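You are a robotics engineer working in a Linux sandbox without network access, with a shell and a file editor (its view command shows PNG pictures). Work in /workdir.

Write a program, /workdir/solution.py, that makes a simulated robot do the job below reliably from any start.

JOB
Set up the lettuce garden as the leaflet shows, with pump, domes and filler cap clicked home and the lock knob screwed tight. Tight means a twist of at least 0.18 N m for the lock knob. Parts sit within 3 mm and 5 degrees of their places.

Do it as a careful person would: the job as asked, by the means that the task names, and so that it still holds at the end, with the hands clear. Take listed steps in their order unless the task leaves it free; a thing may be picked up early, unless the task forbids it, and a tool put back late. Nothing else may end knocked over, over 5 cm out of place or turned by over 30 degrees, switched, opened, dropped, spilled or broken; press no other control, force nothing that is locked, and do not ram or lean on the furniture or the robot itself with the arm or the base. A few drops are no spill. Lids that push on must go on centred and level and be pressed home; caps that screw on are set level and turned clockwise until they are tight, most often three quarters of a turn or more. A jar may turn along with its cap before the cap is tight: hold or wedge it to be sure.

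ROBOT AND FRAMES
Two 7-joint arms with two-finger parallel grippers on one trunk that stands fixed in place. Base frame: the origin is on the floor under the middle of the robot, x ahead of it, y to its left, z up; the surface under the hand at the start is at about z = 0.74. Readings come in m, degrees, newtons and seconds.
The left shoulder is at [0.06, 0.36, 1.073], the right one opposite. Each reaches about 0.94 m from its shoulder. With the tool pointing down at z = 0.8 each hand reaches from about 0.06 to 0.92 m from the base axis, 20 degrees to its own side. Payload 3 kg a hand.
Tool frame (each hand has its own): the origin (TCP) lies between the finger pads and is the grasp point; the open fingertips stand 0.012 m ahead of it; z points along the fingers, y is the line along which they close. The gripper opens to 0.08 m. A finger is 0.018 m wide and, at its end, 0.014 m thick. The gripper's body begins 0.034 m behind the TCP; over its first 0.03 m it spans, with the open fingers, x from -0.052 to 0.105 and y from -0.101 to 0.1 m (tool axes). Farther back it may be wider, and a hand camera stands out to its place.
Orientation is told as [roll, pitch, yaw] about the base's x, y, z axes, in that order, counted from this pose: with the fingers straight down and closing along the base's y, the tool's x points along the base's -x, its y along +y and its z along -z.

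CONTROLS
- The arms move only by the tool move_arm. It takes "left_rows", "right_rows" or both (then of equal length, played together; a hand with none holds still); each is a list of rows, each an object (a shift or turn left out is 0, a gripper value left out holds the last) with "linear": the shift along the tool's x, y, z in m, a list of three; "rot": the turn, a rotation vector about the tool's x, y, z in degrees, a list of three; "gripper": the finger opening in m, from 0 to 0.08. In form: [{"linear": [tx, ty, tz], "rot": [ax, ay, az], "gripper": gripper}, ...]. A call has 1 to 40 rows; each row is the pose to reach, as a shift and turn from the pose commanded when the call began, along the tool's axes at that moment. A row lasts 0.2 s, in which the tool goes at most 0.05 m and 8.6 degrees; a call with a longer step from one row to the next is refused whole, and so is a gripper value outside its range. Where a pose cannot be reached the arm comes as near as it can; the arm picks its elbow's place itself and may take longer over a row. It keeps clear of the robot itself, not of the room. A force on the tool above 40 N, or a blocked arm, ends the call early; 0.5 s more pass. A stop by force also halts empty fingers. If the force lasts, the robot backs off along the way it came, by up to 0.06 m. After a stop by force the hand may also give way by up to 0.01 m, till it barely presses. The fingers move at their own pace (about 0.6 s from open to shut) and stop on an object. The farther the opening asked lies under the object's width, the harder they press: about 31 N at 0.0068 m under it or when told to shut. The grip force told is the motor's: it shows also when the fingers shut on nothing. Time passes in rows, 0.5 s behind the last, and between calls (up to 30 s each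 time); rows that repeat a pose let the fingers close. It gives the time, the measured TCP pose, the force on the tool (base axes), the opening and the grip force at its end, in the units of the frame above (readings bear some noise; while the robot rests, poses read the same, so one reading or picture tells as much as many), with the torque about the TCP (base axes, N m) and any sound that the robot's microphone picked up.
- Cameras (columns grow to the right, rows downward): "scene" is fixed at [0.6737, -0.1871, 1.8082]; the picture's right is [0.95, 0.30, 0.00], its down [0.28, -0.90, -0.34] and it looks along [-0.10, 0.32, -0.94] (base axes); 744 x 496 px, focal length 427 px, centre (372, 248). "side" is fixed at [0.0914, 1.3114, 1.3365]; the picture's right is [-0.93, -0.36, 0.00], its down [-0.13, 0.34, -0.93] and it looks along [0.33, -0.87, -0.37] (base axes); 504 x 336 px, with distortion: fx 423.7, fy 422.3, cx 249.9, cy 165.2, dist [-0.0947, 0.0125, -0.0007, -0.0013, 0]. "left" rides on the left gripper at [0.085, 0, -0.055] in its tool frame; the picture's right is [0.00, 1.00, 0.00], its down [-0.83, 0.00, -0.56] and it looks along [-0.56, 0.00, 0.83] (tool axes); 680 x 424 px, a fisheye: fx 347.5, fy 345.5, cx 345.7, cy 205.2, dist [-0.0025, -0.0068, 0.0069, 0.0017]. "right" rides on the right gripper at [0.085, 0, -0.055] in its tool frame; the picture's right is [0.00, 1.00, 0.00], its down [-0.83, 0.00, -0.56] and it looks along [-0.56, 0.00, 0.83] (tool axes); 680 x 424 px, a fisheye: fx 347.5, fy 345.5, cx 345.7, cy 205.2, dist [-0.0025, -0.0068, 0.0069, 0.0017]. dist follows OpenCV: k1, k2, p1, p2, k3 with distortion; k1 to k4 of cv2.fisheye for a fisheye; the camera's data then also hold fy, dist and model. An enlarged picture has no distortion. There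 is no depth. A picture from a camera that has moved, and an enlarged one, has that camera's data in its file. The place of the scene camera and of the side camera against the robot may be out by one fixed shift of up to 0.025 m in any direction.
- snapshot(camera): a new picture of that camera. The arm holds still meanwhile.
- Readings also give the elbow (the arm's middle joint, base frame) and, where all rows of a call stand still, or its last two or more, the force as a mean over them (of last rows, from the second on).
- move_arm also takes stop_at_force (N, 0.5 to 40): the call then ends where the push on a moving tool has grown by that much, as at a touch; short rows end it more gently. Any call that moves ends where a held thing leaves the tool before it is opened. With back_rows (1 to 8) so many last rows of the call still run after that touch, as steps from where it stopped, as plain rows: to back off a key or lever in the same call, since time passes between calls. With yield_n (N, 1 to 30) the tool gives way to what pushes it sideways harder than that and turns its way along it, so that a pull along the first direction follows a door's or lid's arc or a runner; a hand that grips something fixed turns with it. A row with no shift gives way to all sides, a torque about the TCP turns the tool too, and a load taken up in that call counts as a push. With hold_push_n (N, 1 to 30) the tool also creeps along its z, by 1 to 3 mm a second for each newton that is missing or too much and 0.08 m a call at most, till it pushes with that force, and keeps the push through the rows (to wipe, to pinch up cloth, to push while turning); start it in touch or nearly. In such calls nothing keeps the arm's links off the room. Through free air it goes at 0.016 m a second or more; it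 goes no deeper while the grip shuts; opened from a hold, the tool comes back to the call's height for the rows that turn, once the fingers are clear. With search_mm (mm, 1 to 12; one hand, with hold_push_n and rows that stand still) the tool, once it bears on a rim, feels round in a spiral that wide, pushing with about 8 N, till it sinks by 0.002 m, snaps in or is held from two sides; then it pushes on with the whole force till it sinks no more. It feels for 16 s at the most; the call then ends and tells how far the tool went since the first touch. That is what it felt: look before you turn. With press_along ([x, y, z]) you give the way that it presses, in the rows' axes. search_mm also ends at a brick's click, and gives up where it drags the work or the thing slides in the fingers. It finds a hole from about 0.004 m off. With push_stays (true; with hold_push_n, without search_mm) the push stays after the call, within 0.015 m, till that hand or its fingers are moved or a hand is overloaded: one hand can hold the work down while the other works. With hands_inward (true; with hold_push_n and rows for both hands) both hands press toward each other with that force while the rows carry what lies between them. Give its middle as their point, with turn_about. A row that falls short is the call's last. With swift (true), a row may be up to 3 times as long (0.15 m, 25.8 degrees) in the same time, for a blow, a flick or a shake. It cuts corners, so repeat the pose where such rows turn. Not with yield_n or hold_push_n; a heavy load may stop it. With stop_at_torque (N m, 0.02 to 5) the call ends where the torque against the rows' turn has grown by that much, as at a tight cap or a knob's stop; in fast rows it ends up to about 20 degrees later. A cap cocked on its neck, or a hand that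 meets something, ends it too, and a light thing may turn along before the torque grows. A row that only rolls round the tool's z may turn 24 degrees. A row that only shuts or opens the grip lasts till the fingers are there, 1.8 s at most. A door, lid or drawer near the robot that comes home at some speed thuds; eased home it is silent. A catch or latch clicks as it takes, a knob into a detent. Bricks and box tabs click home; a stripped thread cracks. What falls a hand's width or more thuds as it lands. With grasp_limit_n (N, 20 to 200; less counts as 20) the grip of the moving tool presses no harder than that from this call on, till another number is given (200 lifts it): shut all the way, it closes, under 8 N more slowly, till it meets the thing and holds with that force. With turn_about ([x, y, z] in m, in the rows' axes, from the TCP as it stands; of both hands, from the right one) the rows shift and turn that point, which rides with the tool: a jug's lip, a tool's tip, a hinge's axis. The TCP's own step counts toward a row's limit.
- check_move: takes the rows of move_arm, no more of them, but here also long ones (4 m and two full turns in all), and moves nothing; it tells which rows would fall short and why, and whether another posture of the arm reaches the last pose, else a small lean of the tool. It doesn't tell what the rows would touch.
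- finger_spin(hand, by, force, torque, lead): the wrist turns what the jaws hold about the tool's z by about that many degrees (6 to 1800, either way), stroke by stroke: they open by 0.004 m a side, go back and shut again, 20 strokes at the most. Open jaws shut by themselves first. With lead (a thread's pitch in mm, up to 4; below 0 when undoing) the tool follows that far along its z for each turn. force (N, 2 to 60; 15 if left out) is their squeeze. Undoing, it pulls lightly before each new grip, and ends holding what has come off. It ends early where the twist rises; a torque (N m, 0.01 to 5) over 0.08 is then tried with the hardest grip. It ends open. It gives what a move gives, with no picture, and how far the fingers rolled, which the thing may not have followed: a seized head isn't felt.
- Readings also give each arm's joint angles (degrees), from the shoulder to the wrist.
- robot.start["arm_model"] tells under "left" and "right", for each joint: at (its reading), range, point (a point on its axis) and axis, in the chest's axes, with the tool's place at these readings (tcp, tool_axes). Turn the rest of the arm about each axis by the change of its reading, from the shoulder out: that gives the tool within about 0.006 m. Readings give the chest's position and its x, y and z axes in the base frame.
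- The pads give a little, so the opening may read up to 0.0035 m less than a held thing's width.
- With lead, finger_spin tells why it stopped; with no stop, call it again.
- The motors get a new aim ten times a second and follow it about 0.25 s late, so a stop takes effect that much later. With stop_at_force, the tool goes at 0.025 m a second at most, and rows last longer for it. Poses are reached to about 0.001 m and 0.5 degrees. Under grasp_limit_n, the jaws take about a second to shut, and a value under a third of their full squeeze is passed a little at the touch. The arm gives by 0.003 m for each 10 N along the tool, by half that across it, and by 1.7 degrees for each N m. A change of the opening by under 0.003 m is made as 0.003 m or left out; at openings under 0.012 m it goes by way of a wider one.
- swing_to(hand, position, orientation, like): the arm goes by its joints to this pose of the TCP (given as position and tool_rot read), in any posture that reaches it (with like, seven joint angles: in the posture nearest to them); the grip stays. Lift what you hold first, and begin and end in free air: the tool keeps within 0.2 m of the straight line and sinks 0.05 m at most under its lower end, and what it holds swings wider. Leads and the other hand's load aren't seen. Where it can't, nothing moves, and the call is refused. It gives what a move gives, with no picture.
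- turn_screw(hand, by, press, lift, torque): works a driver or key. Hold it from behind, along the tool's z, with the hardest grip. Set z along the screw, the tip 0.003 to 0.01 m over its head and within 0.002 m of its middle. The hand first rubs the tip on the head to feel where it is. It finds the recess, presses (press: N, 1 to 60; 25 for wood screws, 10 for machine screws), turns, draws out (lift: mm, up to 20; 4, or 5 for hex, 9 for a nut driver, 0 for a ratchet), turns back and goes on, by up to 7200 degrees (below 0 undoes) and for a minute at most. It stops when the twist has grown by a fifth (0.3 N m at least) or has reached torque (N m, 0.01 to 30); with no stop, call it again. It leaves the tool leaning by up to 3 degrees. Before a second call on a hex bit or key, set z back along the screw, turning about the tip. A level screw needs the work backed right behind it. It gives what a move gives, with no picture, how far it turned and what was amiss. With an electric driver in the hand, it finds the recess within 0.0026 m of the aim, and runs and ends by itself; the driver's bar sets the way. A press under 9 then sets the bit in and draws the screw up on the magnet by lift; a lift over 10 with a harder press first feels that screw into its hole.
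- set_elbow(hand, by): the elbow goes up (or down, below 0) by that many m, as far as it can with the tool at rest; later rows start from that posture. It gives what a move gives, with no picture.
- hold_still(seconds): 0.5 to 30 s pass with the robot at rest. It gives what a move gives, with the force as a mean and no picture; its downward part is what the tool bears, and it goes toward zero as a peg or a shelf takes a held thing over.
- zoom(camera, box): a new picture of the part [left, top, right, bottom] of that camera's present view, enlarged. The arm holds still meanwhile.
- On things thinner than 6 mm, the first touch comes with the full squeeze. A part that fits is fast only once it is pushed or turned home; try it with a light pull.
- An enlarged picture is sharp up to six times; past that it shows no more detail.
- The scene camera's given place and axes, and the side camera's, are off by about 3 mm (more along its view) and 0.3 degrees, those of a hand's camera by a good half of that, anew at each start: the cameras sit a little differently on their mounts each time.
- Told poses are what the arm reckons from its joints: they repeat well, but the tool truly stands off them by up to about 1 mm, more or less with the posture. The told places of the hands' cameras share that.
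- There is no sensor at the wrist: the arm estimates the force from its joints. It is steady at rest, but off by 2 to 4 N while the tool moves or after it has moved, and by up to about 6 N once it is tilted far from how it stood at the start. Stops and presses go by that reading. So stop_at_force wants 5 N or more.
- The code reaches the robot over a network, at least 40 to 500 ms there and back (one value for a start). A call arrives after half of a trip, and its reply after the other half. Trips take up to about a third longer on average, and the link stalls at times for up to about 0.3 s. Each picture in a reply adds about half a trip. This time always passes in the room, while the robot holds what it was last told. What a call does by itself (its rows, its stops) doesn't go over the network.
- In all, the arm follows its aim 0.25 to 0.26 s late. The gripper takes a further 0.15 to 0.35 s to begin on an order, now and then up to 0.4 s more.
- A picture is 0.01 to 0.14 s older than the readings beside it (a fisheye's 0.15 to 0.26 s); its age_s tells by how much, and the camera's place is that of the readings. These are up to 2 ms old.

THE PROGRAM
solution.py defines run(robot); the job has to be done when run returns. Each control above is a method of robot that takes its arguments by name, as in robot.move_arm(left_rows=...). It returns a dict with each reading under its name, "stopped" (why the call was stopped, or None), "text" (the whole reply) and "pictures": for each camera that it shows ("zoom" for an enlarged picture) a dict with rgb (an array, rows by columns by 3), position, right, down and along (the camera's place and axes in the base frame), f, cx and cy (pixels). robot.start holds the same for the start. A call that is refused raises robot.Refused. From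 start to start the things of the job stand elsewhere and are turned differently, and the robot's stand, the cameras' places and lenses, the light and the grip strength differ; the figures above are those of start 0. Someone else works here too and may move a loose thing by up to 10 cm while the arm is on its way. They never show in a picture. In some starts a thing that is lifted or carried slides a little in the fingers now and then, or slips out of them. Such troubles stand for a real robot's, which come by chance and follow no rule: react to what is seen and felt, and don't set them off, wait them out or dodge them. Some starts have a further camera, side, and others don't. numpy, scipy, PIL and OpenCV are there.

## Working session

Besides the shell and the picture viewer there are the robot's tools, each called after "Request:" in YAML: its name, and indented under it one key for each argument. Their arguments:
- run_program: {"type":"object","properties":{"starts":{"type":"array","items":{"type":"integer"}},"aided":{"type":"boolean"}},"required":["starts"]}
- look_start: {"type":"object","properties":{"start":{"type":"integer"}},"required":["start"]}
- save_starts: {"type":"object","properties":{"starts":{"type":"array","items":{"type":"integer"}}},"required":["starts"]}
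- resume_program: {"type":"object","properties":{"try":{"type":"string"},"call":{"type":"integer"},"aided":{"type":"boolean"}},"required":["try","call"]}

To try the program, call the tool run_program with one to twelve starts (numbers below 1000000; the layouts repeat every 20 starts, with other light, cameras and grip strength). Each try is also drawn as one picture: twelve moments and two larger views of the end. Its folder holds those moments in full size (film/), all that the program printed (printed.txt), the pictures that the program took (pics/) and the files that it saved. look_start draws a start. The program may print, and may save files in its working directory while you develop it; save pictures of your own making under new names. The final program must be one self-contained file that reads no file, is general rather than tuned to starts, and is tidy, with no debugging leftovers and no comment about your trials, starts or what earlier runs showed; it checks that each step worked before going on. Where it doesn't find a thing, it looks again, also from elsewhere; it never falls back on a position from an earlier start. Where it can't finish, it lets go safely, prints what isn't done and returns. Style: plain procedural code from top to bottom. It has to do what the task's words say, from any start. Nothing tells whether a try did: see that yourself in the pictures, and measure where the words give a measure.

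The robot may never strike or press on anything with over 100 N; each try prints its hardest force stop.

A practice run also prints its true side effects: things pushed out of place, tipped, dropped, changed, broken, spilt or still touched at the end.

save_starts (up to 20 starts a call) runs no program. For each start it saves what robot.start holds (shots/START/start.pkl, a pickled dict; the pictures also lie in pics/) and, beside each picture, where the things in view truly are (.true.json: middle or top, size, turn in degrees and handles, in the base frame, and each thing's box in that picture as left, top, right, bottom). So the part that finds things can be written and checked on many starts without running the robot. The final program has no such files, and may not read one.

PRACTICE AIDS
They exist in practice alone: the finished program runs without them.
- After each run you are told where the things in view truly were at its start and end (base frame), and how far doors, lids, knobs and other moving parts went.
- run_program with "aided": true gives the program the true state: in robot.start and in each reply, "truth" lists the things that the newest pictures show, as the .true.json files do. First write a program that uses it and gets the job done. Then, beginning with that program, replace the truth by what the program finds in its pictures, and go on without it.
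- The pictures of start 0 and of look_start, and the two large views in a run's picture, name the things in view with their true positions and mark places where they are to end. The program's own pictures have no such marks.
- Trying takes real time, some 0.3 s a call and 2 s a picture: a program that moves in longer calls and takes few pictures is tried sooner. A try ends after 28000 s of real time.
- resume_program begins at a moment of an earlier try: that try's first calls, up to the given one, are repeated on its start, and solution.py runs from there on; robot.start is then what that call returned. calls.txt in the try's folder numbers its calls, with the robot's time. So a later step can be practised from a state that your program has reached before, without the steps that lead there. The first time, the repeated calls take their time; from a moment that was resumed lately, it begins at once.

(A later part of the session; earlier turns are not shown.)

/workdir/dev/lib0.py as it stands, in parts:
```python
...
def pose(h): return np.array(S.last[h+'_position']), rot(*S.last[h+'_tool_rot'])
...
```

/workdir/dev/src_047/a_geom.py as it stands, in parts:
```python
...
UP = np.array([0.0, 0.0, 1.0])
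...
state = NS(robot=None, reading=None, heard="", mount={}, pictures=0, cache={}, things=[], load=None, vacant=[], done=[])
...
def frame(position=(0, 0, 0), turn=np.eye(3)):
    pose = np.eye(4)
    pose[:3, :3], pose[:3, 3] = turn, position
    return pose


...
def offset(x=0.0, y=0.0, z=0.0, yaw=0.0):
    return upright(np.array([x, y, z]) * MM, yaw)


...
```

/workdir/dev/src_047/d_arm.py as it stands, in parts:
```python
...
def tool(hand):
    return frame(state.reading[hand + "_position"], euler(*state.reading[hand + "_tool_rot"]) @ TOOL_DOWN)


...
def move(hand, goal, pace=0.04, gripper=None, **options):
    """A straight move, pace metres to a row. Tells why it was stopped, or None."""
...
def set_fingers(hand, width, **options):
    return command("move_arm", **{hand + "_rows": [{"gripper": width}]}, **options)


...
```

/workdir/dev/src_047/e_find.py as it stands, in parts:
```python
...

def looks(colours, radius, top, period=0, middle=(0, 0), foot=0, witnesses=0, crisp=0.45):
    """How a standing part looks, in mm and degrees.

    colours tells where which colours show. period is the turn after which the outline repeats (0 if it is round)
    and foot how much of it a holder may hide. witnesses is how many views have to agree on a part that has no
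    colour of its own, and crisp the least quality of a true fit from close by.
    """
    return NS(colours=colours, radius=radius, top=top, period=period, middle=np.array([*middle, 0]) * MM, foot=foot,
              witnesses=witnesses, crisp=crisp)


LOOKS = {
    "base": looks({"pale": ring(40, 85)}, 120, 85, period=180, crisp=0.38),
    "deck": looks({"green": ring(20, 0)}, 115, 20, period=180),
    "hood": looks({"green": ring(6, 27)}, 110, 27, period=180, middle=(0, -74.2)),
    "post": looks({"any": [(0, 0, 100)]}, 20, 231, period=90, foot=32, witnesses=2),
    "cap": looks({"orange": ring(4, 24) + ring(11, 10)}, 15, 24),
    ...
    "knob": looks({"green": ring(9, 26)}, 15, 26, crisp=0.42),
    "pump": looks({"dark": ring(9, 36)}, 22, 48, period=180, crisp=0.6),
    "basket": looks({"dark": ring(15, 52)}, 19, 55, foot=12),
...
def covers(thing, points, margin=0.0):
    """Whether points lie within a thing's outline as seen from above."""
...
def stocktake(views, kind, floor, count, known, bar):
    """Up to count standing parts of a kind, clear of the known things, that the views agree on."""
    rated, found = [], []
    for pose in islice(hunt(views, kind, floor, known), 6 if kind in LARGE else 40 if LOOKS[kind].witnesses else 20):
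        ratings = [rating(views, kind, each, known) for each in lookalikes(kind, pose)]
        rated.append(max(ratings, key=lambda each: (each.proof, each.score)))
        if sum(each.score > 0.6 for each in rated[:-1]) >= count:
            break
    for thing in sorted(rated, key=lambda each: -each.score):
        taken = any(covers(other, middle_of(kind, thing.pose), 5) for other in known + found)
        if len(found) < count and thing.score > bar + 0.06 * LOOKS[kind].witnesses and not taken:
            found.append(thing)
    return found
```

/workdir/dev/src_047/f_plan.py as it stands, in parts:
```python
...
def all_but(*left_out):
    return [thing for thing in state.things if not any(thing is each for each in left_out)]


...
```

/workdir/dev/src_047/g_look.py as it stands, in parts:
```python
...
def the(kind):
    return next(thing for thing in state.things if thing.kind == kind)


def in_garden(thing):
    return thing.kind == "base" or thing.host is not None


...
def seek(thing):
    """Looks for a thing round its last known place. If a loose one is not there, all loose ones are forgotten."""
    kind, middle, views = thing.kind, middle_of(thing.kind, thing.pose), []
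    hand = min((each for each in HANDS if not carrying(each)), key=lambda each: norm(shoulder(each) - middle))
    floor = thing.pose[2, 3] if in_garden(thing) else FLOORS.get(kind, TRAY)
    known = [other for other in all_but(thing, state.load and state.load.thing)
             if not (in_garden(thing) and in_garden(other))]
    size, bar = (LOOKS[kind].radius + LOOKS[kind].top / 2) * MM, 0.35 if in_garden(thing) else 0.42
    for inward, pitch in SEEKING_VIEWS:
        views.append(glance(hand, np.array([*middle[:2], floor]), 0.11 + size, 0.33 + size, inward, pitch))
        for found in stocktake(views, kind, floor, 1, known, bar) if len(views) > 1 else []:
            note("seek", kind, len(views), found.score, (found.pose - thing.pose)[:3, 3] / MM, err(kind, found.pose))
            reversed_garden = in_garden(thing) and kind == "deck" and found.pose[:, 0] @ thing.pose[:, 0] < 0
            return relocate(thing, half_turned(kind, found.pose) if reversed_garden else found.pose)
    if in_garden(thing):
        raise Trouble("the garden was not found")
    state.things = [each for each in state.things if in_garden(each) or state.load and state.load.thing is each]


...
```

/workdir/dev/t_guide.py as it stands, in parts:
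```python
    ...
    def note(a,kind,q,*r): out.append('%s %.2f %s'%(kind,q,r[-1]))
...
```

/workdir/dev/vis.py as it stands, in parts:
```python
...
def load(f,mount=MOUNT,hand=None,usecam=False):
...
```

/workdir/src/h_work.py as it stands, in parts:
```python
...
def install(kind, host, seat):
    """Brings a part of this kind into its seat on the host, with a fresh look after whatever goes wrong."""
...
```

View /workdir/runs/049_start141/film.png

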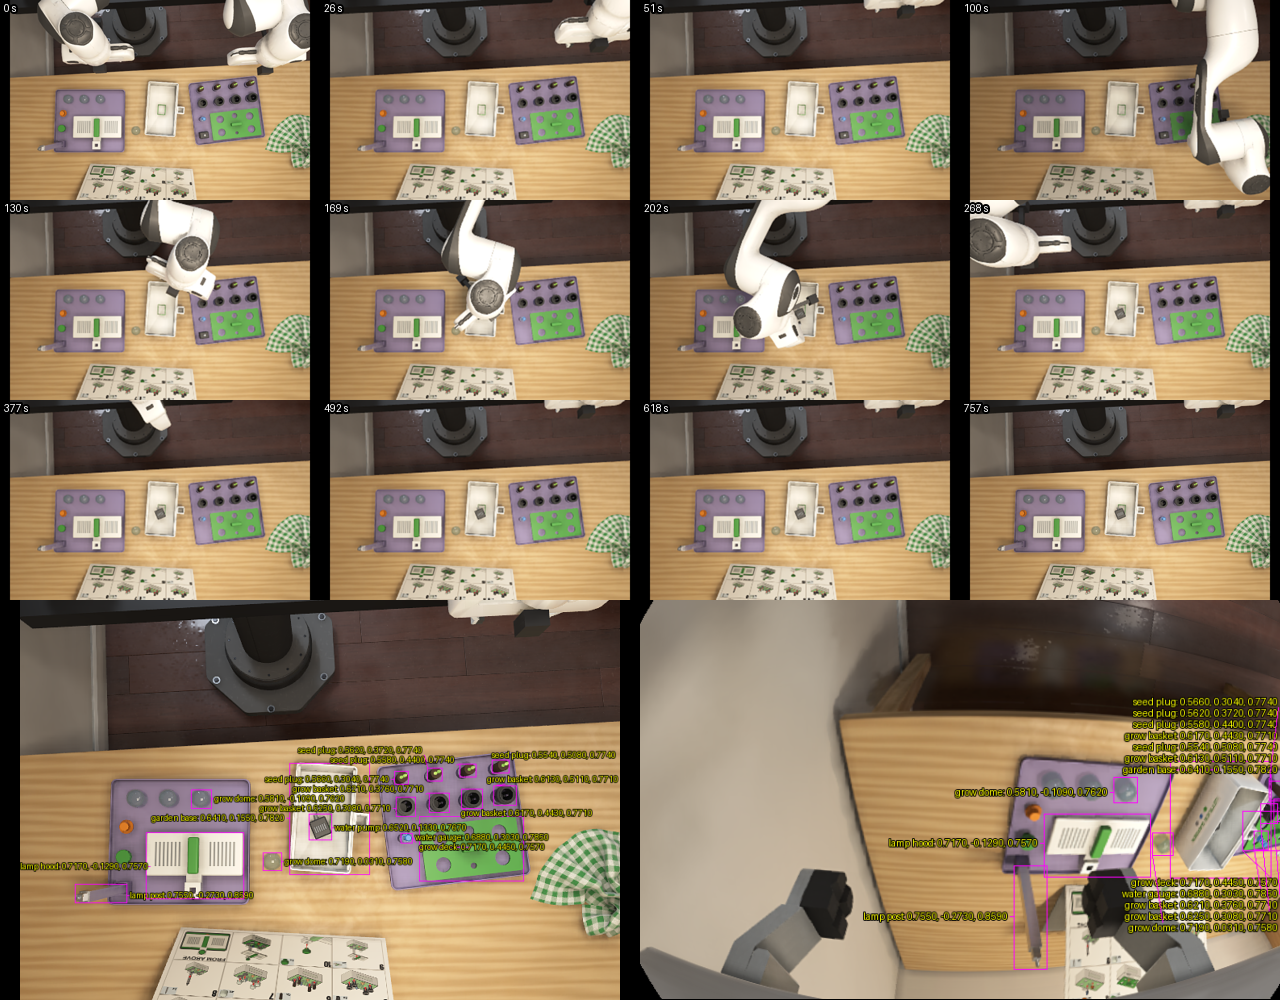

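```bash
cd /workdir; for f in runs/0[1-4]*/log.txt; do grep -H "SLID" $f | cut -c6-130; done | sed 's/log.txt//' | awk '{$2="";$3="";$4="";print}' | cut -c1-125; echo; for f in runs/0[1-4]*/log.txt; do grep -H -B1 -E "TROUBLE.*(slipped|left the fingers)" $f | sed -E "s/\{'hand.*\} p=/ p=/; s/ F=.* w=/ w=/; s/ E=.*STOP/ STOP/" | cut -c6-230; done; grep -l -E "slipped|left the fingers" runs/0[2-4]*/printed.txt
```

```text
018_start66/:#231    cap 0.41 0.856 [-0.15 0. 3.7 ] [0.34 0.06 0.01] err -
020_start61/:#192    SLID gauge 0.76 0.882 [ 0.09 0.1 -0.1 ] [-0.2 -1.61 -0. ] err [0.6 2.8 0.1] yaw 0 t
020_start62/:#613    SLID knob 0.35 0.608 [-0.67 -0.04 3.09] [ 0.29 -0.13 0. ] err -
020_start63/:#109    SLID deck 0.327 0.877 [-0.73 0.48 4.59] [0.15 0.52 0.06] err [ 0.7 -0.2 0.1] yaw 0 t
020_start64/:#164    SLID cap 0.409 0.858 [-0.55 0.11 2.57] [-0.02 1.27 -0. ] err -
020_start64/:#547    SLID dome 0.649 0.804 [-1.87 0.04 3.86] [-0.06 2.86 -0. ] err [ 1.4 -0.4 -3.7] yaw
021_start68/:#218    SLID gauge 0.772 0.968 [0.32 0.44 3.11] [-0.04 -1.98 0. ] err [2. 0.3 0.9] yaw 0 til
021_start68/:#484    SLID dome 0.627 0.764 [-0.4 0.67 1.44] [ 0.2 0.54 -0. ] err -
021_start70/:#611    SLID hood 0.245 0.942 [0.84 0.42 4.81] [0.2 0.88 0.01] err [-0.5 0.6 2.2] yaw 0 ti
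022_start68/:#218    SLID gauge 0.556 0.979 [0.56 0.2 8.24] [ 0.38 -1.34 -0.02] err [ 0.7 -0.2 1.3] yaw 0
022_start68/:#581    SLID post 0.135 0.325 [ 9.38 -0.12 -5.22] [ 0.14 2.48 -0.05] err -
022_start74/:#682    SLID hood 0.28 0.925 [-0.29 0.04 4.84] [ 0.24 -1.16 0.14] err [ 0. -0.8 1.8] yaw
022_start75/:#169    SLID deck 0.316 0.861 [-0.13 -0.08 5.71] [0.04 0.08 0.09] err [ 0.5 -0.4 1.3] yaw -0
022_start75/:#521    SLID dome 0.425 0.715 [0.92 0.4 0.6 ] [ 0.11 -0.57 0. ] err -
022_start75/:#654    SLID hood 0.231 0.902 [-0.12 0.37 5.06] [ 0.17 1.76 -0.11] err [-0.6 -1. 0.6] ya
023_start68/:#138    SLID deck 0.322 0.884 [ 0.13 -0. 5.39] [ 0.03 -0.2 -0.17] err [-0.2 -0.2 1.7] yaw
023_start68/:#678    SLID hood 0.185 0.927 [-0.29 0.27 6.62] [-0.41 2.66 -0.05] err [ 0.8 -1.1 1.7] ya
023_start68/:#706    SLID knob 0.226 0.684 [-0.8 0.15 5.06] [-0. -0.06 0. ] err -
023_start74/:#369    SLID plug 0.417 0.796 [1.63 0.13 4.65] [-0.44 -0.8 0. ] err [-2.1 -0.4 3.6] yaw 0 t
023_start74/:#532    SLID dome 0.712 0.856 [ 0.07 -0.19 1.06] [0. 0.49 0. ] err -
023_start74/:#640    SLID knob 0.203 0.731 [-0.73 -0.06 5.35] [0. 0.04 0. ] err -
023_start79/:#133    SLID deck 0.21 0.866 [-0.12 -0.41 4.29] [-0.18 -0.03 -0.05] err [ 0.4 -0.2 1. ] yaw -
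023_start79/:#188    SLID cap 0.472 0.873 [-0.6 -0.67 4.21] [-0.22 0.56 -0.01] err -
023_start79/:#505    SLID dome 0.405 0.846 [-0.23 -0.71 2.14] [-0.2 0.25 0. ] err -
023_start79/:#609    SLID hood 0.204 0.925 [-0.11 -0.73 5.64] [-0.2 1.79 0.09] err [-0.2 0.1 -0.5] yaw
024_start82/:#482    SLID dome 0.648 0.775 [0.3 0.08 0.7 ] [-0.27 0.21 0. ] err -
024_start83/:#610    SLID hood 0.298 0.96 [0.14 0.27 4.92] [ 0.03 -2.36 -0.06] err [-0.9 1.7 1.2] yaw 0 t
024_start84/:#370    SLID plug 0.661 0.794 [1.04 0.26 3.53] [-0.39 -0.29 -0. ] err [-0.4 1. 2. ] yaw 0 t
025_start89/:#94    SLID deck 0.749 0.922 [ 0.07 -0.04 2.18] [-0.16 -0.11 0.08] err [-1.2 -0.9 1.1] yaw -
026_start77/:#148    SLID deck 0.671 0.963 [-0.21 0. 0. ] [ 0.16 2.51 -0.23] err [0.3 0.2 2.1] yaw -0
026_start90/:#348    SLID basket 0.424 0.896 [-0.74 -0.05 -1.26] [-0.58 -0.02 0. ] err [-0.5 -0.9 1.8] ya
027_start97/:#99    SLID deck 0.206 0.935 [-0.01 0.06 3.9 ] [ 0.16 -0.19 0.29] err [0.3 0. 0.8] yaw -0 t
028_start101/:#309    SLID basket 0.222 0.871 [-0.57 0.12 5.45] [-0.03 -1.37 0. ] err [-0.1 -1.3 2.3] y
028_start101/:#671    SLID knob 0.253 0.671 [-1.44 0.23 4.21] [ 0. -0.03 -0. ] err -
028_start98/:#332    SLID basket 0.424 0.898 [-0.01 0.02 -1.57] [ 0.31 -0.32 0. ] err [ 0.7 -0.3 1.5] ya
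038_start116/:#584    SLID post 0.746 0.869 [-0.22 0.27 2.37] [ 0.22 -0.28 0. ] err [ 0.9 -1.2 0.1] ya
038_start122/:#217    SLID gauge 0.832 0.952 [-0.12 -0.56 0.23] [-0.62 -1.77 0. ] err [ 1.4 0.4 -0.4] ya
038_start122/:#424    SLID plug 0.653 0.788 [ 2.31 -0.54 -0.83] [-1.17 -2.13 0.1 ] err [0.2 0.4 1.1] yaw 0
042_start111/:#133    SLID deck 0.239 0.93 [-0.06 0.09 3.68] [-0.02 -0.37 -0.01] err [-0.3 -0.3 1. ] yaw
042_start111/:#147    SLID deck 0.247 0.959 [-0.33 -0.02 6.3 ] [-0.65 5.45 -0.42] err [ 0.4 -0.5 6.9] yaw
042_start116/:#594    SLID dome 0.517 0.699 [ 1.78 0.21 -3.3 ] [ 0.18 -0.39 0. ] err [-1.7 -1.2 2.3] ya
042_start119/:#436    SLID plug 0.714 0.853 [ 1.88 0.61 -0.43] [ 0.74 -3.58 -0.04] err [0.1 0.5 0.8] yaw 0
042_start121/:#589    SLID post 0.501 0.646 [ 0.01 -0.38 0.58] [-0.12 -0.33 -0.04] err [-0.5 0.1 0.1] ya
042_start123/:#559    SLID dome 0.741 0.872 [-0.42 0.2 0.98] [-0.08 0.51 -0. ] err [-0.7 -0.7 0.2] ya
044_start125/:#145    SLID deck 0.731 0.86 [ 0.45 -0.04 -0.09] [ 0.08 -0.25 -0.03] err -
044_start125/:#485    SLID dome 0.726 0.849 [-0.56 -0.21 0.93] [-0.12 0.55 0. ] err -
044_start128/:#484    SLID dome 0.334 0.78 [-0.16 -0.24 3.71] [-0.09 0.51 -0. ] err -
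044_start128/:#585    SLID post 0.713 0.9 [-0.6 -0.31 2.77] [-0.22 0.34 0. ] err -
044_start128/:#616    SLID hood 0.175 0.904 [ 1.39 -0.31 4.48] [-0.12 0.52 -0.04] err -
044_start130/:#484    SLID dome 0.749 0.876 [ 0.18 0.41 -1.18] [ 0.41 0.11 -0. ] err -
044_start133/:#122    SLID pump 0.469 0.622 [-4.2 0.08 -2.08] [ 0.03 1.36 -7.08] err -
044_start133/:#319    SLID pump 0.263 0.387 [-7.52 0.27 4.98] [ 0.59 3.66 -1.07] err -
047_start135/:#326    SLID basket 0.405 0.891 [ 0.11 -0.06 -1.55] [-0.45 0.16 0. ] err -
047_start137/:#227    SLID gauge 0.795 0.937 [ 1.13 0.08 -0.78] [ 0.2 -2.05 -0. ] err -
047_start137/:#540    SLID dome 0.646 0.805 [-0.72 0.28 1.04] [-0.39 0.66 -0. ] err -
048_start138/:#167    SLID deck 0.393 0.869 [-0.14 0.02 2.47] [ 0.04 0.25 -0.08] err -
048_start141/:#534    SLID plug 0.638 0.764 [ 3.25 -0.51 -1.04] [-0.23 -2.55 0.01] err -
048_start141/:#599    SLID dome 0.487 0.783 [0.7014, -0.5176, 1.0734] [-0.23 -0.44 -0. ] err -
048_start141/:#725    SLID hood 0.244 0.929 [-0.5 -0.57 5.61] [-0.01 -1.56 0.61] err -
049_start144/:#258    SLID gauge 0.699 0.831 [ 0.55 0.06 -0.59] [ 0.03 -2.12 -0. ] err -

022_start68/log.txt-#581 v124 c111 hold SLID post 0.135 0.325 [ 9.38 -0.12 -5.22] [ 0.14  2.48 -0.05] err -
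022_start68/log.txt:#581 v124 c111 TROUBLE post the post has left the fingers
023_start77/log.txt-   .577 t=1044.5 swing_to  p=[0.58, -0.0396, 1.0762] r=[-0.4, -0.4, 10.1] w=0.0 g=25.8 STOP=stopped (right hand): the held thing left the tool; the commanded pose is now the measured one | stopped (right h
023_start77/log.txt:#577 v123 c89 TROUBLE post the post has slipped
024_start86/log.txt-   .576 t=1013.7 swing_to  p=[0.5555, 0.0586, 1.0961] r=[-1.1, -0.4, 27.0] w=0.0 g=32.8 STOP=stopped (right hand): the held thing left the tool; the commanded pose is now the measured one | heard: thud, th
024_start86/log.txt:#576 v123 c98 TROUBLE post the post has slipped
026_start90/log.txt-   .130 t=255.5 move_arm {'left_rows': 7} p=[0.708, 0.3055, 0.8911] r=[0.4, 0.0, -177.4] w=0.0 g=29.5 STOP=stopped in row 5 (left hand): the held thing left the tool; the commanded pose is now the measured
026_start90/log.txt:#130 v30 c65 TROUBLE deck the deck has slipped

026_start90/log.txt-   .647 t=1171.3 move_arm {'right_rows': 9} p=[0.682, -0.2741, 0.8743] r=[-0.1, -0.3, -1.4] w=0.0 g=26.0 STOP=stopped in row 4 (right hand): the held thing left the tool; the commanded pose is now the meas
026_start90/log.txt:#647 v138 c110 TROUBLE hood the hood has slipped
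038_start116/log.txt-   .612 t=886.7 move_arm {'right_rows': 9} p=[0.6285, -0.3129, 0.9001] r=[0.1, -0.1, 0.2] w=0.0 g=26.9 STOP=stopped in row 5 (right hand): the held thing left the tool; the commanded pose is now the measu
038_start116/log.txt:#612 v129 c83 TROUBLE hood the hood has slipped
042_start116/log.txt-   .130 t=205.5 move_arm {'left_rows': 7} p=[0.6665, 0.2579, 0.8757] r=[-0.4, 0.4, -178.2] w=0.0 g=26.9 STOP=stopped in row 5 (left hand): the held thing left the tool; the commanded pose is now the measu
042_start116/log.txt:#130 v30 c58 TROUBLE deck the deck has slipped

042_start116/log.txt-   .648 t=951.5 move_arm {'right_rows': 9} p=[0.628, -0.3103, 0.8659] r=[0.0, 0.3, -1.1] w=0.0 g=26.2 STOP=stopped in row 4 (right hand): the held thing left the tool; the commanded pose is now the measur
042_start116/log.txt:#648 v136 c103 TROUBLE hood the hood has slipped
049_start141/log.txt-   .94 t=161.9 move_arm {'left_rows': 4} p=[0.639, 0.1426, 0.8328] r=[-0.3, 0.2, 37.2] w=0.0 g=26.9 STOP=stopped in row 4 (left hand): the held thing left the tool; the commanded pose is now the measured 
049_start141/log.txt:#94 v22 c48 TROUBLE pump the pump has slipped
049_start145/log.txt-   .164 t=315.2 move_arm {'left_rows': 7} p=[0.5616, 0.3659, 0.8749] r=[-0.2, 0.3, -179.8] w=0.0087 g=0.0 STOP=stopped in row 5 (left hand): the held thing left the tool; the commanded pose is now the mea
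049_start145/log.txt:#164 v39 c56 TROUBLE deck the deck has slipped
runs/022_start68/printed.txt
runs/023_start77/printed.txt
runs/024_start86/printed.txt
runs/026_start90/printed.txt
runs/038_start116/printed.txt
runs/042_start116/printed.txt
runs/049_start141/printed.txt
runs/049_start145/printed.txt
```

```bash
cd /workdir; grep -h "hold \w* *pump" runs/0[1-4]*/log.txt | python -c "
import sys,re,numpy as np
z=[float(re.search(r'\[([^\]]*)\]',l).group(1).replace(',',' ').split()[2]) for l in sys.stdin]; print(len(z), np.sort(z).round(1))"; grep -h -o " pump:[0-9.]*" runs/0[2-4]*/log.txt | sort | uniq -c | head -12;  grep -h "seek pump" runs/0[2-4]*/log.txt; sed -n 57p runs/049_start141/log.txt; grep -n "sight pump" -A14 runs/048_start141/log.txt | sed -E "s/\{'hand.*\} p=/ p=/" | cut -c1-150 | tail -16
```

```text
109 [-2.1 -1.1 -0.9 -0.8 -0.8 -0.8 -0.7 -0.6 -0.5 -0.5 -0.5 -0.5 -0.3 -0.3
 -0.3 -0.3 -0.3 -0.3 -0.2 -0.2 -0.2 -0.2 -0.2 -0.2 -0.2 -0.2 -0.2 -0.1
 -0.1 -0.1 -0.1 -0.1 -0.1 -0.1 -0.1 -0.1 -0.1 -0.1 -0.1 -0.1 -0.1 -0.1
 -0.1 -0.1 -0.  -0.  -0.  -0.  -0.  -0.   0.   0.   0.   0.   0.   0.1
  0.1  0.1  0.1  0.1  0.1  0.1  0.1  0.1  0.2  0.2  0.2  0.2  0.2  0.2
  0.2  0.2  0.2  0.2  0.2  0.2  0.2  0.2  0.2  0.2  0.2  0.2  0.2  0.2
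  0.2  0.2  0.2  0.3  0.3  0.3  0.3  0.3  0.4  0.4  0.4  0.4  0.4  0.4
  0.4  0.4  0.4  0.5  0.5  0.5  0.6  0.8  0.9  1.1  5. ]
      3  pump:0.42
      1  pump:0.44
      1  pump:0.45
      1  pump:0.63
      2  pump:0.68
      1  pump:0.69
      2  pump:0.70
      3  pump:0.71
      1  pump:0.72
      3  pump:0.73
      1  pump:0.74
      4  pump:0.75
#103 v24 c55 seek pump 2 0.845 [-8.58  4.54 -0.09] err [-0.1  0.6 -0.1] yaw 0 tilt 0
#139 v31 c58 seek pump 2 0.854 [-2.12  0.47 -0.07] err [-0.6  0.6 -0.1] yaw 1 tilt 0
#99 v24 c67 seek pump 2 0.763 [-30.62   4.01   0.35] err [-0.9 -0.  -0.1] yaw 0 tilt 0
#94 v23 c56 seek pump 2 0.469 [-36.23   8.76   0.05] err -
#174 v39 c63 seek pump 2 0.481 [5.44 3.36 1.04] err -
#101 v24 c48 seek pump 2 0.898 [-0.5   1.88  2.17] err -
   .94 t=161.9 move_arm {'left_rows': 4} p=[0.639, 0.1426, 0.8328] r=[-0.3, 0.2, 37.2] F=[-0.4, 0.2, 0.6] M=[-0.08, -0.12, 0.2] w=0.0 g=26.9 E=[0.2799, 0.2771, 1.2989] J=[21, 32, 0, 112, 1, 36, 57] STOP=stopped in row 4 (left hand): the held thing left the tool; the commanded pose is now the measured one | stopped in row 4 (left hand): the held thing left the tool; the commanded pose is now the measured one
--
73:#117 v28 c51 sight pump 0.853 [ 0.75 -1.47 -2.3 ] err -
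74-   .118 t=196.7 move_arm {'left_rows': 4} p=[0.7512, 0.3072, 0.8324] r=[0.1, 0.0, -133.3] F=[1.2, -0.7, 1.3] M=[0.19, -0.05, 0.05] w=0.0223 g=0.0 E
75-   .119 t=199.1 move_arm {'left_rows': 9, 'stop_at_force': 8} p=[0.7517, 0.3075, 0.7983] r=[0.0, 0.0, -132.9] F=[0.9, 0.0, 2.2] M=[0.09, -0.13, 0.0
76-#121 v29 c51 again pump 0.881 0.682 [0.14 0.11 0.5 ] [-0.06 -0.32  0.17] err -
77-   .122 t=202.2 move_arm {'left_rows': 5, 'stop_at_force': 6} p=[0.752, 0.3075, 0.7942] r=[-0.3, -0.3, -132.9] F=[1.3, 1.9, 3.8] M=[-0.18, -0.06, 0
78-   .123 t=203.5 move_arm {'left_rows': 1, 'grasp_limit_n': 60} p=[0.7523, 0.3074, 0.7945] r=[-0.3, -0.2, -132.3] F=[0.6, 1.3, 4.2] M=[-0.13, -0.14,
79-#123 v29 c51 gripped pump 0.0074 [ 0.15 -0.06  1.32]
80-   .124 t=204.9 move_arm {'left_rows': 4} p=[0.7519, 0.3077, 0.8046] r=[-0.4, -0.3, -132.3] F=[0.9, 1.4, -1.4] M=[-0.06, -0.1, 0.07] w=0.0074 g=39.
81-   .125 t=206.8 move_arm {'left_rows': 5} p=[0.7521, 0.3078, 0.9121] r=[-0.4, -0.3, -132.3] F=[-0.1, 1.7, -0.8] M=[-0.13, -0.14, 0.09] w=0.0074 g=3
82-   .126 t=209.9 swing_to  p=[0.6377, 0.143, 0.9111] r=[0.1, 0.2, -53.6] F=[0.7, 0.3, 0.2] M=[0.15, -0.01, 0.13] w=0.0074 g=39.1 E=[0.2461, 0.2881, 
83-   .127 t=211.5 move_arm {'left_rows': 5} p=[0.6381, 0.1423, 0.8308] r=[0.0, -0.2, -52.6] F=[0.7, -0.6, 1.2] M=[0.09, -0.1, 0.26] w=0.0074 g=39.4 E
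84-#129 v30 c51 hold kept pump 0.916 0.916 [-0.92 -0.5   0.16] [-0.15  0.07 -0.69] err -
85-#133 v32 c51 host base 0.607 [-0.1  -0.78 -1.08] 0.145 err -
86-   .134 t=216.8 move_arm {'left_rows': 1} p=[0.6369, 0.1433, 0.8218] r=[0.0, -0.2, -54.1] F=[-0.9, 0.9, -1.3] M=[-0.06, -0.13, 0.05] w=0.0074 g=38.
87-   .135 t=218.6 move_arm {'left_rows': 6, 'stop_at_force': 8} p=[0.6376, 0.1427, 0.809] r=[-0.4, 0.1, -54.1] F=[0.1, -0.4, -0.2] M=[-0.04, -0.12, 0
```

```bash
cd /workdir; python - <<'E'
def sub(p,a,b):
    s=open(p).read(); assert s.count(a)==1,(p,a); open(p,'w').write(s.replace(a,b))
sub('src/g_look.py','''    known = [other for other in all_but(thing, state.load and state.load.thing)
             if not (in_garden(thing) and in_garden(other))]
''','''    within = in_garden(thing) or kind == "pump" and covers(the("base"), middle)
    known = [other for other in all_but(thing, state.load and state.load.thing) if not (within and in_garden(other))]
''')
sub('src/e_find.py','foot=0, witnesses=0, crisp=0.45):','foot=0, witnesses=0, extra=0.0, crisp=0.45):')
sub('src/e_find.py','''    colour of its own, and crisp the least quality of a true fit from close by.
''','''    colour of its own, extra how much better it has to score because other things resemble it, and crisp the least
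    quality of a true fit from close by.
''')
sub('src/e_find.py','witnesses=witnesses, crisp=crisp)','witnesses=witnesses, extra=extra, crisp=crisp)')
sub('src/e_find.py','foot=32, witnesses=2)','foot=32, witnesses=2, extra=0.12)')
sub('src/e_find.py','period=180, crisp=0.6)','period=180, extra=0.08, crisp=0.6)')
sub('src/e_find.py','bar + 0.06 * LOOKS[kind].witnesses','bar + LOOKS[kind].extra')
E
cat > dev/m_drop.py <<'E'

_mh = measure_hold; _dropped = []
def measure_hold(load):
    if load.thing.kind == 'pump' and not _dropped:
        _dropped.append(1)
        k = int(abs(the('base').pose[0, 3]) * 1e5) % 3
        dz, dx = [(0, 0), (-0.012, 0), (-0.02, 0.055)][k]
        move(load.hand, frame(the('base').pose[:3, 0] * dx + UP * dz) @ tool(load.hand), pace=0.01)
        note('DROP', dz, dx)
        set_fingers(load.hand, 0.014); set_fingers(load.hand, 0)
    return _mh(load)
def assemble():
    install("pump", the('base'), offset(z=5))
E
dev/mk.sh dev/m_drop.py dev/m_run.py
```

```text
1611 solution.py
```

Request:
run_program:
  starts: [141,144,145,146,147,148]

```text
start 141: the program ran to its end; ended at 465 s after 223 calls; force stops 0; side effects: none; picture: runs/050_start141/film.png
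truly, at the start (base frame, m): garden base middle [0.641, 0.155, 0.782], turned -7.0 degrees; grow deck middle [0.717, 0.445, 0.757], turned -87.0 degrees; water gauge middle [0.688, 0.303, 0.785], turned -87.0 degrees; grow basket middle [0.613, 0.511, 0.771], turned -87.0 degrees; seed plug middle [0.554, 0.508, 0.774], turned -87.0 degrees; grow basket middle [0.617, 0.443, 0.771], turned -87.0 degrees; seed plug middle [0.558, 0.44, 0.774], turned -87.0 degrees; grow basket middle [0.621, 0.376, 0.771], turned -87.0 degrees; seed plug middle [0.562, 0.372, 0.774], turned -87.0 degrees; grow basket middle [0.625, 0.308, 0.771], turned -87.0 degrees; seed plug middle [0.566, 0.304, 0.774], turned -87.0 degrees; lamp post middle [0.755, -0.273, 0.859], turned -93.0 degrees; lamp hood middle [0.717, -0.129, 0.757], turned -93.0 degrees; water pump middle [0.753, 0.307, 0.768], turned -87.0 degrees; grow dome middle [0.719, 0.031, 0.758], turned -104.0 degrees; grow dome middle [0.581, -0.109, 0.762], turned -93.0 degrees
truly, at the end (base frame, m): garden base middle [0.641, 0.155, 0.782], turned -7.0 degrees; grow deck middle [0.717, 0.445, 0.757], turned -87.0 degrees; water gauge middle [0.688, 0.303, 0.785], turned -87.0 degrees; grow basket middle [0.613, 0.511, 0.771], turned -87.0 degrees; seed plug middle [0.554, 0.508, 0.774], turned -87.0 degrees; grow basket middle [0.617, 0.443, 0.771], turned -87.0 degrees; seed plug middle [0.558, 0.44, 0.774], turned -87.0 degrees; grow basket middle [0.621, 0.376, 0.771], turned -87.0 degrees; seed plug middle [0.562, 0.372, 0.774], turned -87.0 degrees; grow basket middle [0.625, 0.308, 0.771], turned -87.0 degrees; seed plug middle [0.566, 0.304, 0.774], turned -87.0 degrees; lamp post middle [0.755, -0.273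, 0.859], turned -93.0 degrees; lamp hood middle [0.717, -0.129, 0.757], turned -93.0 degrees; water pump middle [0.679, 0.129, 0.764], turned -40.0 degrees; grow dome middle [0.719, 0.031, 0.758], turned -104.0 degrees; grow dome middle [0.581, -0.109, 0.762], turned -93.0 degrees
At the pump: the pump has left the fingers.
Stopped: not found: pump. Not done: pump, deck, cap, gauge, basket, plug, dome, post, hood, knob.

start 144: the program ran to its end; ended at 296 s after 178 calls; force stops 0; side effects: none; picture: runs/050_start144/film.png
truly, at the start (base frame, m): garden base middle [0.59, -0.006, 0.782], turned -93.0 degrees; grow deck middle [0.612, 0.315, 0.757], turned -90.0 degrees; water gauge middle [0.575, 0.175, 0.785], turned -90.0 degrees; grow basket middle [0.512, 0.387, 0.771], turned -90.0 degrees; seed plug middle [0.453, 0.387, 0.774], turned -90.0 degrees; grow basket middle [0.512, 0.319, 0.771], turned -90.0 degrees; seed plug middle [0.453, 0.319, 0.774], turned -90.0 degrees; grow basket middle [0.512, 0.251, 0.771], turned -90.0 degrees; seed plug middle [0.453, 0.251, 0.774], turned -90.0 degrees; grow basket middle [0.512, 0.183, 0.771], turned -90.0 degrees; seed plug middle [0.453, 0.183, 0.774], turned -90.0 degrees; lamp post middle [0.637, -0.41, 0.859], turned -85.0 degrees; lamp hood middle [0.577, -0.273, 0.757], turned -85.0 degrees; water pump middle [0.64, 0.175, 0.768], turned -90.0 degrees; grow dome middle [0.449, -0.092, 0.758], turned 159.0 degrees; grow dome middle [0.44, -0.274, 0.762], turned -85.0 degrees
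truly, at the end (base frame, m): garden base middle [0.59, -0.006, 0.782], turned -93.0 degrees; grow deck middle [0.612, 0.315, 0.757], turned -90.0 degrees; water gauge middle [0.575, 0.175, 0.785], turned -90.0 degrees; grow basket middle [0.512, 0.387, 0.771], turned -90.0 degrees; seed plug middle [0.453, 0.387, 0.774], turned -90.0 degrees; grow basket middle [0.512, 0.319, 0.771], turned -90.0 degrees; seed plug middle [0.453, 0.319, 0.774], turned -90.0 degrees; grow basket middle [0.512, 0.251, 0.771], turned -90.0 degrees; seed plug middle [0.453, 0.251, 0.774], turned -90.0 degrees; grow basket middle [0.512, 0.183, 0.771], turned -90.0 degrees; seed plug middle [0.453, 0.183, 0.774], turned -90.0 degrees; lamp post middle [0.637, -0.41, 0.859], turned -85.0 degrees; lamp hood middle [0.577, -0.273, 0.757], turned -85.0 degrees; water pump middle [0.576, -0.005, 0.77], turned -93.0 degrees; grow dome middle [0.449, -0.092, 0.758], turned 159.0 degrees; grow dome middle [0.44, -0.274, 0.762], turned -85.0 degrees
At the pump: the pump has left the fingers.
The lettuce garden is set up.

start 145: the program ran to its end; ended at 344 s after 187 calls; force stops 0; side effects: none; picture: runs/050_start145/film.png
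truly, at the start (base frame, m): garden base middle [0.541, 0.055, 0.782], turned -90.0 degrees; grow deck middle [0.562, 0.365, 0.757], turned -90.0 degrees; water gauge middle [0.525, 0.225, 0.785], turned -90.0 degrees; grow basket middle [0.462, 0.437, 0.771], turned -90.0 degrees; seed plug middle [0.403, 0.437, 0.774], turned -90.0 degrees; grow basket middle [0.462, 0.369, 0.771], turned -90.0 degrees; seed plug middle [0.403, 0.369, 0.774], turned -90.0 degrees; grow basket middle [0.462, 0.301, 0.771], turned -90.0 degrees; seed plug middle [0.403, 0.301, 0.774], turned -90.0 degrees; grow basket middle [0.462, 0.233, 0.771], turned -90.0 degrees; seed plug middle [0.403, 0.233, 0.774], turned -90.0 degrees; lamp post middle [0.597, -0.379, 0.859], turned -90.0 degrees; lamp hood middle [0.55, -0.237, 0.757], turned -90.0 degrees; water pump middle [0.59, 0.225, 0.768], turned -90.0 degrees; grow dome middle [0.411, -0.036, 0.758], turned -13.0 degrees; grow dome middle [0.414, -0.225, 0.762], turned -90.0 degrees
truly, at the end (base frame, m): garden base middle [0.541, 0.055, 0.782], turned -90.0 degrees; grow deck middle [0.562, 0.365, 0.757], turned -90.0 degrees; water gauge middle [0.525, 0.225, 0.785], turned -90.0 degrees; grow basket middle [0.462, 0.437, 0.771], turned -90.0 degrees; seed plug middle [0.403, 0.437, 0.774], turned -90.0 degrees; grow basket middle [0.462, 0.369, 0.771], turned -90.0 degrees; seed plug middle [0.403, 0.369, 0.774], turned -90.0 degrees; grow basket middle [0.462, 0.301, 0.771], turned -90.0 degrees; seed plug middle [0.403, 0.301, 0.774], turned -90.0 degrees; grow basket middle [0.462, 0.233, 0.771], turned -90.0 degrees; seed plug middle [0.403, 0.233, 0.774], turned -90.0 degrees; lamp post middle [0.597, -0.379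, 0.859], turned -90.0 degrees; lamp hood middle [0.55, -0.237, 0.757], turned -90.0 degrees; water pump middle [0.527, 0.055, 0.77], turned -90.0 degrees; grow dome middle [0.411, -0.036, 0.758], turned -13.0 degrees; grow dome middle [0.414, -0.225, 0.762], turned -90.0 degrees
At the pump: the pump has left the fingers.
The lettuce garden is set up.

start 146: the program ran to its end; ended at 249 s after 157 calls; force stops 0; side effects: none; picture: runs/050_start146/film.png
truly, at the start (base frame, m): garden base middle [0.559, 0.04, 0.782], turned 31.0 degrees; grow deck middle [0.612, 0.365, 0.757], turned -90.0 degrees; water gauge middle [0.575, 0.225, 0.785], turned -90.0 degrees; grow basket middle [0.512, 0.437, 0.771], turned -90.0 degrees; seed plug middle [0.453, 0.437, 0.774], turned -90.0 degrees; grow basket middle [0.512, 0.369, 0.771], turned -90.0 degrees; seed plug middle [0.453, 0.369, 0.774], turned -90.0 degrees; grow basket middle [0.512, 0.301, 0.771], turned -90.0 degrees; seed plug middle [0.453, 0.301, 0.774], turned -90.0 degrees; grow basket middle [0.512, 0.233, 0.771], turned -90.0 degrees; seed plug middle [0.453, 0.233, 0.774], turned -90.0 degrees; lamp post middle [0.656, -0.35, 0.859], turned -86.0 degrees; lamp hood middle [0.6, -0.211, 0.757], turned -86.0 degrees; water pump middle [0.64, 0.225, 0.768], turned -90.0 degrees; grow dome middle [0.458, -0.143, 0.762], turned -86.0 degrees; grow dome middle [0.463, -0.209, 0.762], turned -86.0 degrees
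truly, at the end (base frame, m): garden base middle [0.559, 0.04, 0.782], turned 31.0 degrees; grow deck middle [0.612, 0.365, 0.757], turned -90.0 degrees; water gauge middle [0.575, 0.225, 0.785], turned -90.0 degrees; grow basket middle [0.512, 0.437, 0.771], turned -90.0 degrees; seed plug middle [0.453, 0.437, 0.774], turned -90.0 degrees; grow basket middle [0.512, 0.369, 0.771], turned -90.0 degrees; seed plug middle [0.453, 0.369, 0.774], turned -90.0 degrees; grow basket middle [0.512, 0.301, 0.771], turned -90.0 degrees; seed plug middle [0.453, 0.301, 0.774], turned -90.0 degrees; grow basket middle [0.512, 0.233, 0.771], turned -90.0 degrees; seed plug middle [0.453, 0.233, 0.774], turned -90.0 degrees; lamp post middle [0.656, -0.35, 0.859], turned -86.0 degrees; lamp hood middle [0.6, -0.211, 0.757], turned -86.0 degrees; water pump middle [0.567, 0.028, 0.77], turned -150.0 degrees; grow dome middle [0.458, -0.143, 0.762], turned -86.0 degrees; grow dome middle [0.463, -0.209, 0.762], turned -86.0 degrees
At the pump: the pump has left the fingers.
The lettuce garden is set up.

start 147: the program ran to its end; ended at 278 s after 178 calls; force stops 0; side effects: none; picture: runs/050_start147/film.png
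truly, at the start (base frame, m): garden base middle [0.636, -0.069, 0.782], turned -86.0 degrees; grow deck middle [0.712, 0.254, 0.757], turned -92.0 degrees; water gauge middle [0.67, 0.115, 0.785], turned -92.0 degrees; grow basket middle [0.614, 0.329, 0.771], turned -92.0 degrees; seed plug middle [0.555, 0.331, 0.774], turned -92.0 degrees; grow basket middle [0.612, 0.261, 0.771], turned -92.0 degrees; seed plug middle [0.553, 0.263, 0.774], turned -92.0 degrees; grow basket middle [0.61, 0.193, 0.771], turned -92.0 degrees; seed plug middle [0.551, 0.195, 0.774], turned -92.0 degrees; grow basket middle [0.607, 0.125, 0.771], turned -92.0 degrees; seed plug middle [0.549, 0.127, 0.774], turned -92.0 degrees; lamp post middle [0.745, -0.455, 0.859], turned -90.0 degrees; lamp hood middle [0.699, -0.313, 0.757], turned -90.0 degrees; water pump middle [0.735, 0.113, 0.768], turned -92.0 degrees; grow dome middle [0.501, -0.27, 0.758], turned 105.0 degrees; grow dome middle [0.562, -0.301, 0.762], turned -90.0 degrees
truly, at the end (base frame, m): garden base middle [0.636, -0.069, 0.782], turned -86.0 degrees; grow deck middle [0.712, 0.254, 0.757], turned -92.0 degrees; water gauge middle [0.67, 0.115, 0.785], turned -92.0 degrees; grow basket middle [0.614, 0.329, 0.771], turned -92.0 degrees; seed plug middle [0.555, 0.331, 0.774], turned -92.0 degrees; grow basket middle [0.612, 0.261, 0.771], turned -92.0 degrees; seed plug middle [0.553, 0.263, 0.774], turned -92.0 degrees; grow basket middle [0.61, 0.193, 0.771], turned -92.0 degrees; seed plug middle [0.551, 0.195, 0.774], turned -92.0 degrees; grow basket middle [0.607, 0.125, 0.771], turned -92.0 degrees; seed plug middle [0.549, 0.127, 0.774], turned -92.0 degrees; lamp post middle [0.745, -0.455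, 0.859], turned -90.0 degrees; lamp hood middle [0.699, -0.313, 0.757], turned -90.0 degrees; water pump middle [0.622, -0.07, 0.77], turned -87.0 degrees; grow dome middle [0.501, -0.27, 0.758], turned 105.0 degrees; grow dome middle [0.562, -0.301, 0.762], turned -90.0 degrees
At the pump: the pump has left the fingers.
The lettuce garden is set up.

start 148: the program ran to its end; ended at 599 s after 257 calls; force stops 0; side effects: none; picture: runs/050_start148/film.png
truly, at the start (base frame, m): garden base middle [0.589, 0.05, 0.782], turned 86.0 degrees; grow deck middle [0.671, 0.353, 0.757], turned -90.0 degrees; water gauge middle [0.634, 0.213, 0.785], turned -90.0 degrees; grow basket middle [0.57, 0.424, 0.771], turned -90.0 degrees; seed plug middle [0.511, 0.424, 0.774], turned -90.0 degrees; grow basket middle [0.571, 0.356, 0.771], turned -90.0 degrees; seed plug middle [0.512, 0.356, 0.774], turned -90.0 degrees; grow basket middle [0.571, 0.288, 0.771], turned -90.0 degrees; seed plug middle [0.512, 0.288, 0.774], turned -90.0 degrees; grow basket middle [0.571, 0.22, 0.771], turned -90.0 degrees; seed plug middle [0.512, 0.22, 0.774], turned -90.0 degrees; lamp post middle [0.741, -0.365, 0.859], turned -82.0 degrees; lamp hood middle [0.674, -0.231, 0.757], turned -82.0 degrees; water pump middle [0.699, 0.213, 0.768], turned -90.0 degrees; grow dome middle [0.528, -0.174, 0.762], turned -82.0 degrees; grow dome middle [0.538, -0.24, 0.762], turned -82.0 degrees
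truly, at the end (base frame, m): garden base middle [0.589, 0.05, 0.782], turned 86.0 degrees; grow deck middle [0.671, 0.353, 0.757], turned -90.0 degrees; water gauge middle [0.634, 0.213, 0.785], turned -90.0 degrees; grow basket middle [0.57, 0.424, 0.771], turned -90.0 degrees; seed plug middle [0.511, 0.424, 0.774], turned -90.0 degrees; grow basket middle [0.571, 0.356, 0.771], turned -90.0 degrees; seed plug middle [0.512, 0.356, 0.774], turned -90.0 degrees; grow basket middle [0.571, 0.288, 0.771], turned -90.0 degrees; seed plug middle [0.512, 0.288, 0.774], turned -90.0 degrees; grow basket middle [0.571, 0.22, 0.771], turned -90.0 degrees; seed plug middle [0.512, 0.22, 0.774], turned -90.0 degrees; lamp post middle [0.741, -0.365, 0.859], turned -82.0 degrees; lamp hood middle [0.674, -0.231, 0.757], turned -82.0 degrees; water pump middle [0.607, 0.096, 0.767], turned 64.0 degrees; grow dome middle [0.528, -0.174, 0.762], turned -82.0 degrees; grow dome middle [0.538, -0.24, 0.762], turned -82.0 degrees
At the pump: the pump has left the fingers.
At the pump: the pump is not where it was.
Stopped: not found: pump. Not done: pump, deck, cap, gauge, basket, plug, dome, post, hood, knob.
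```

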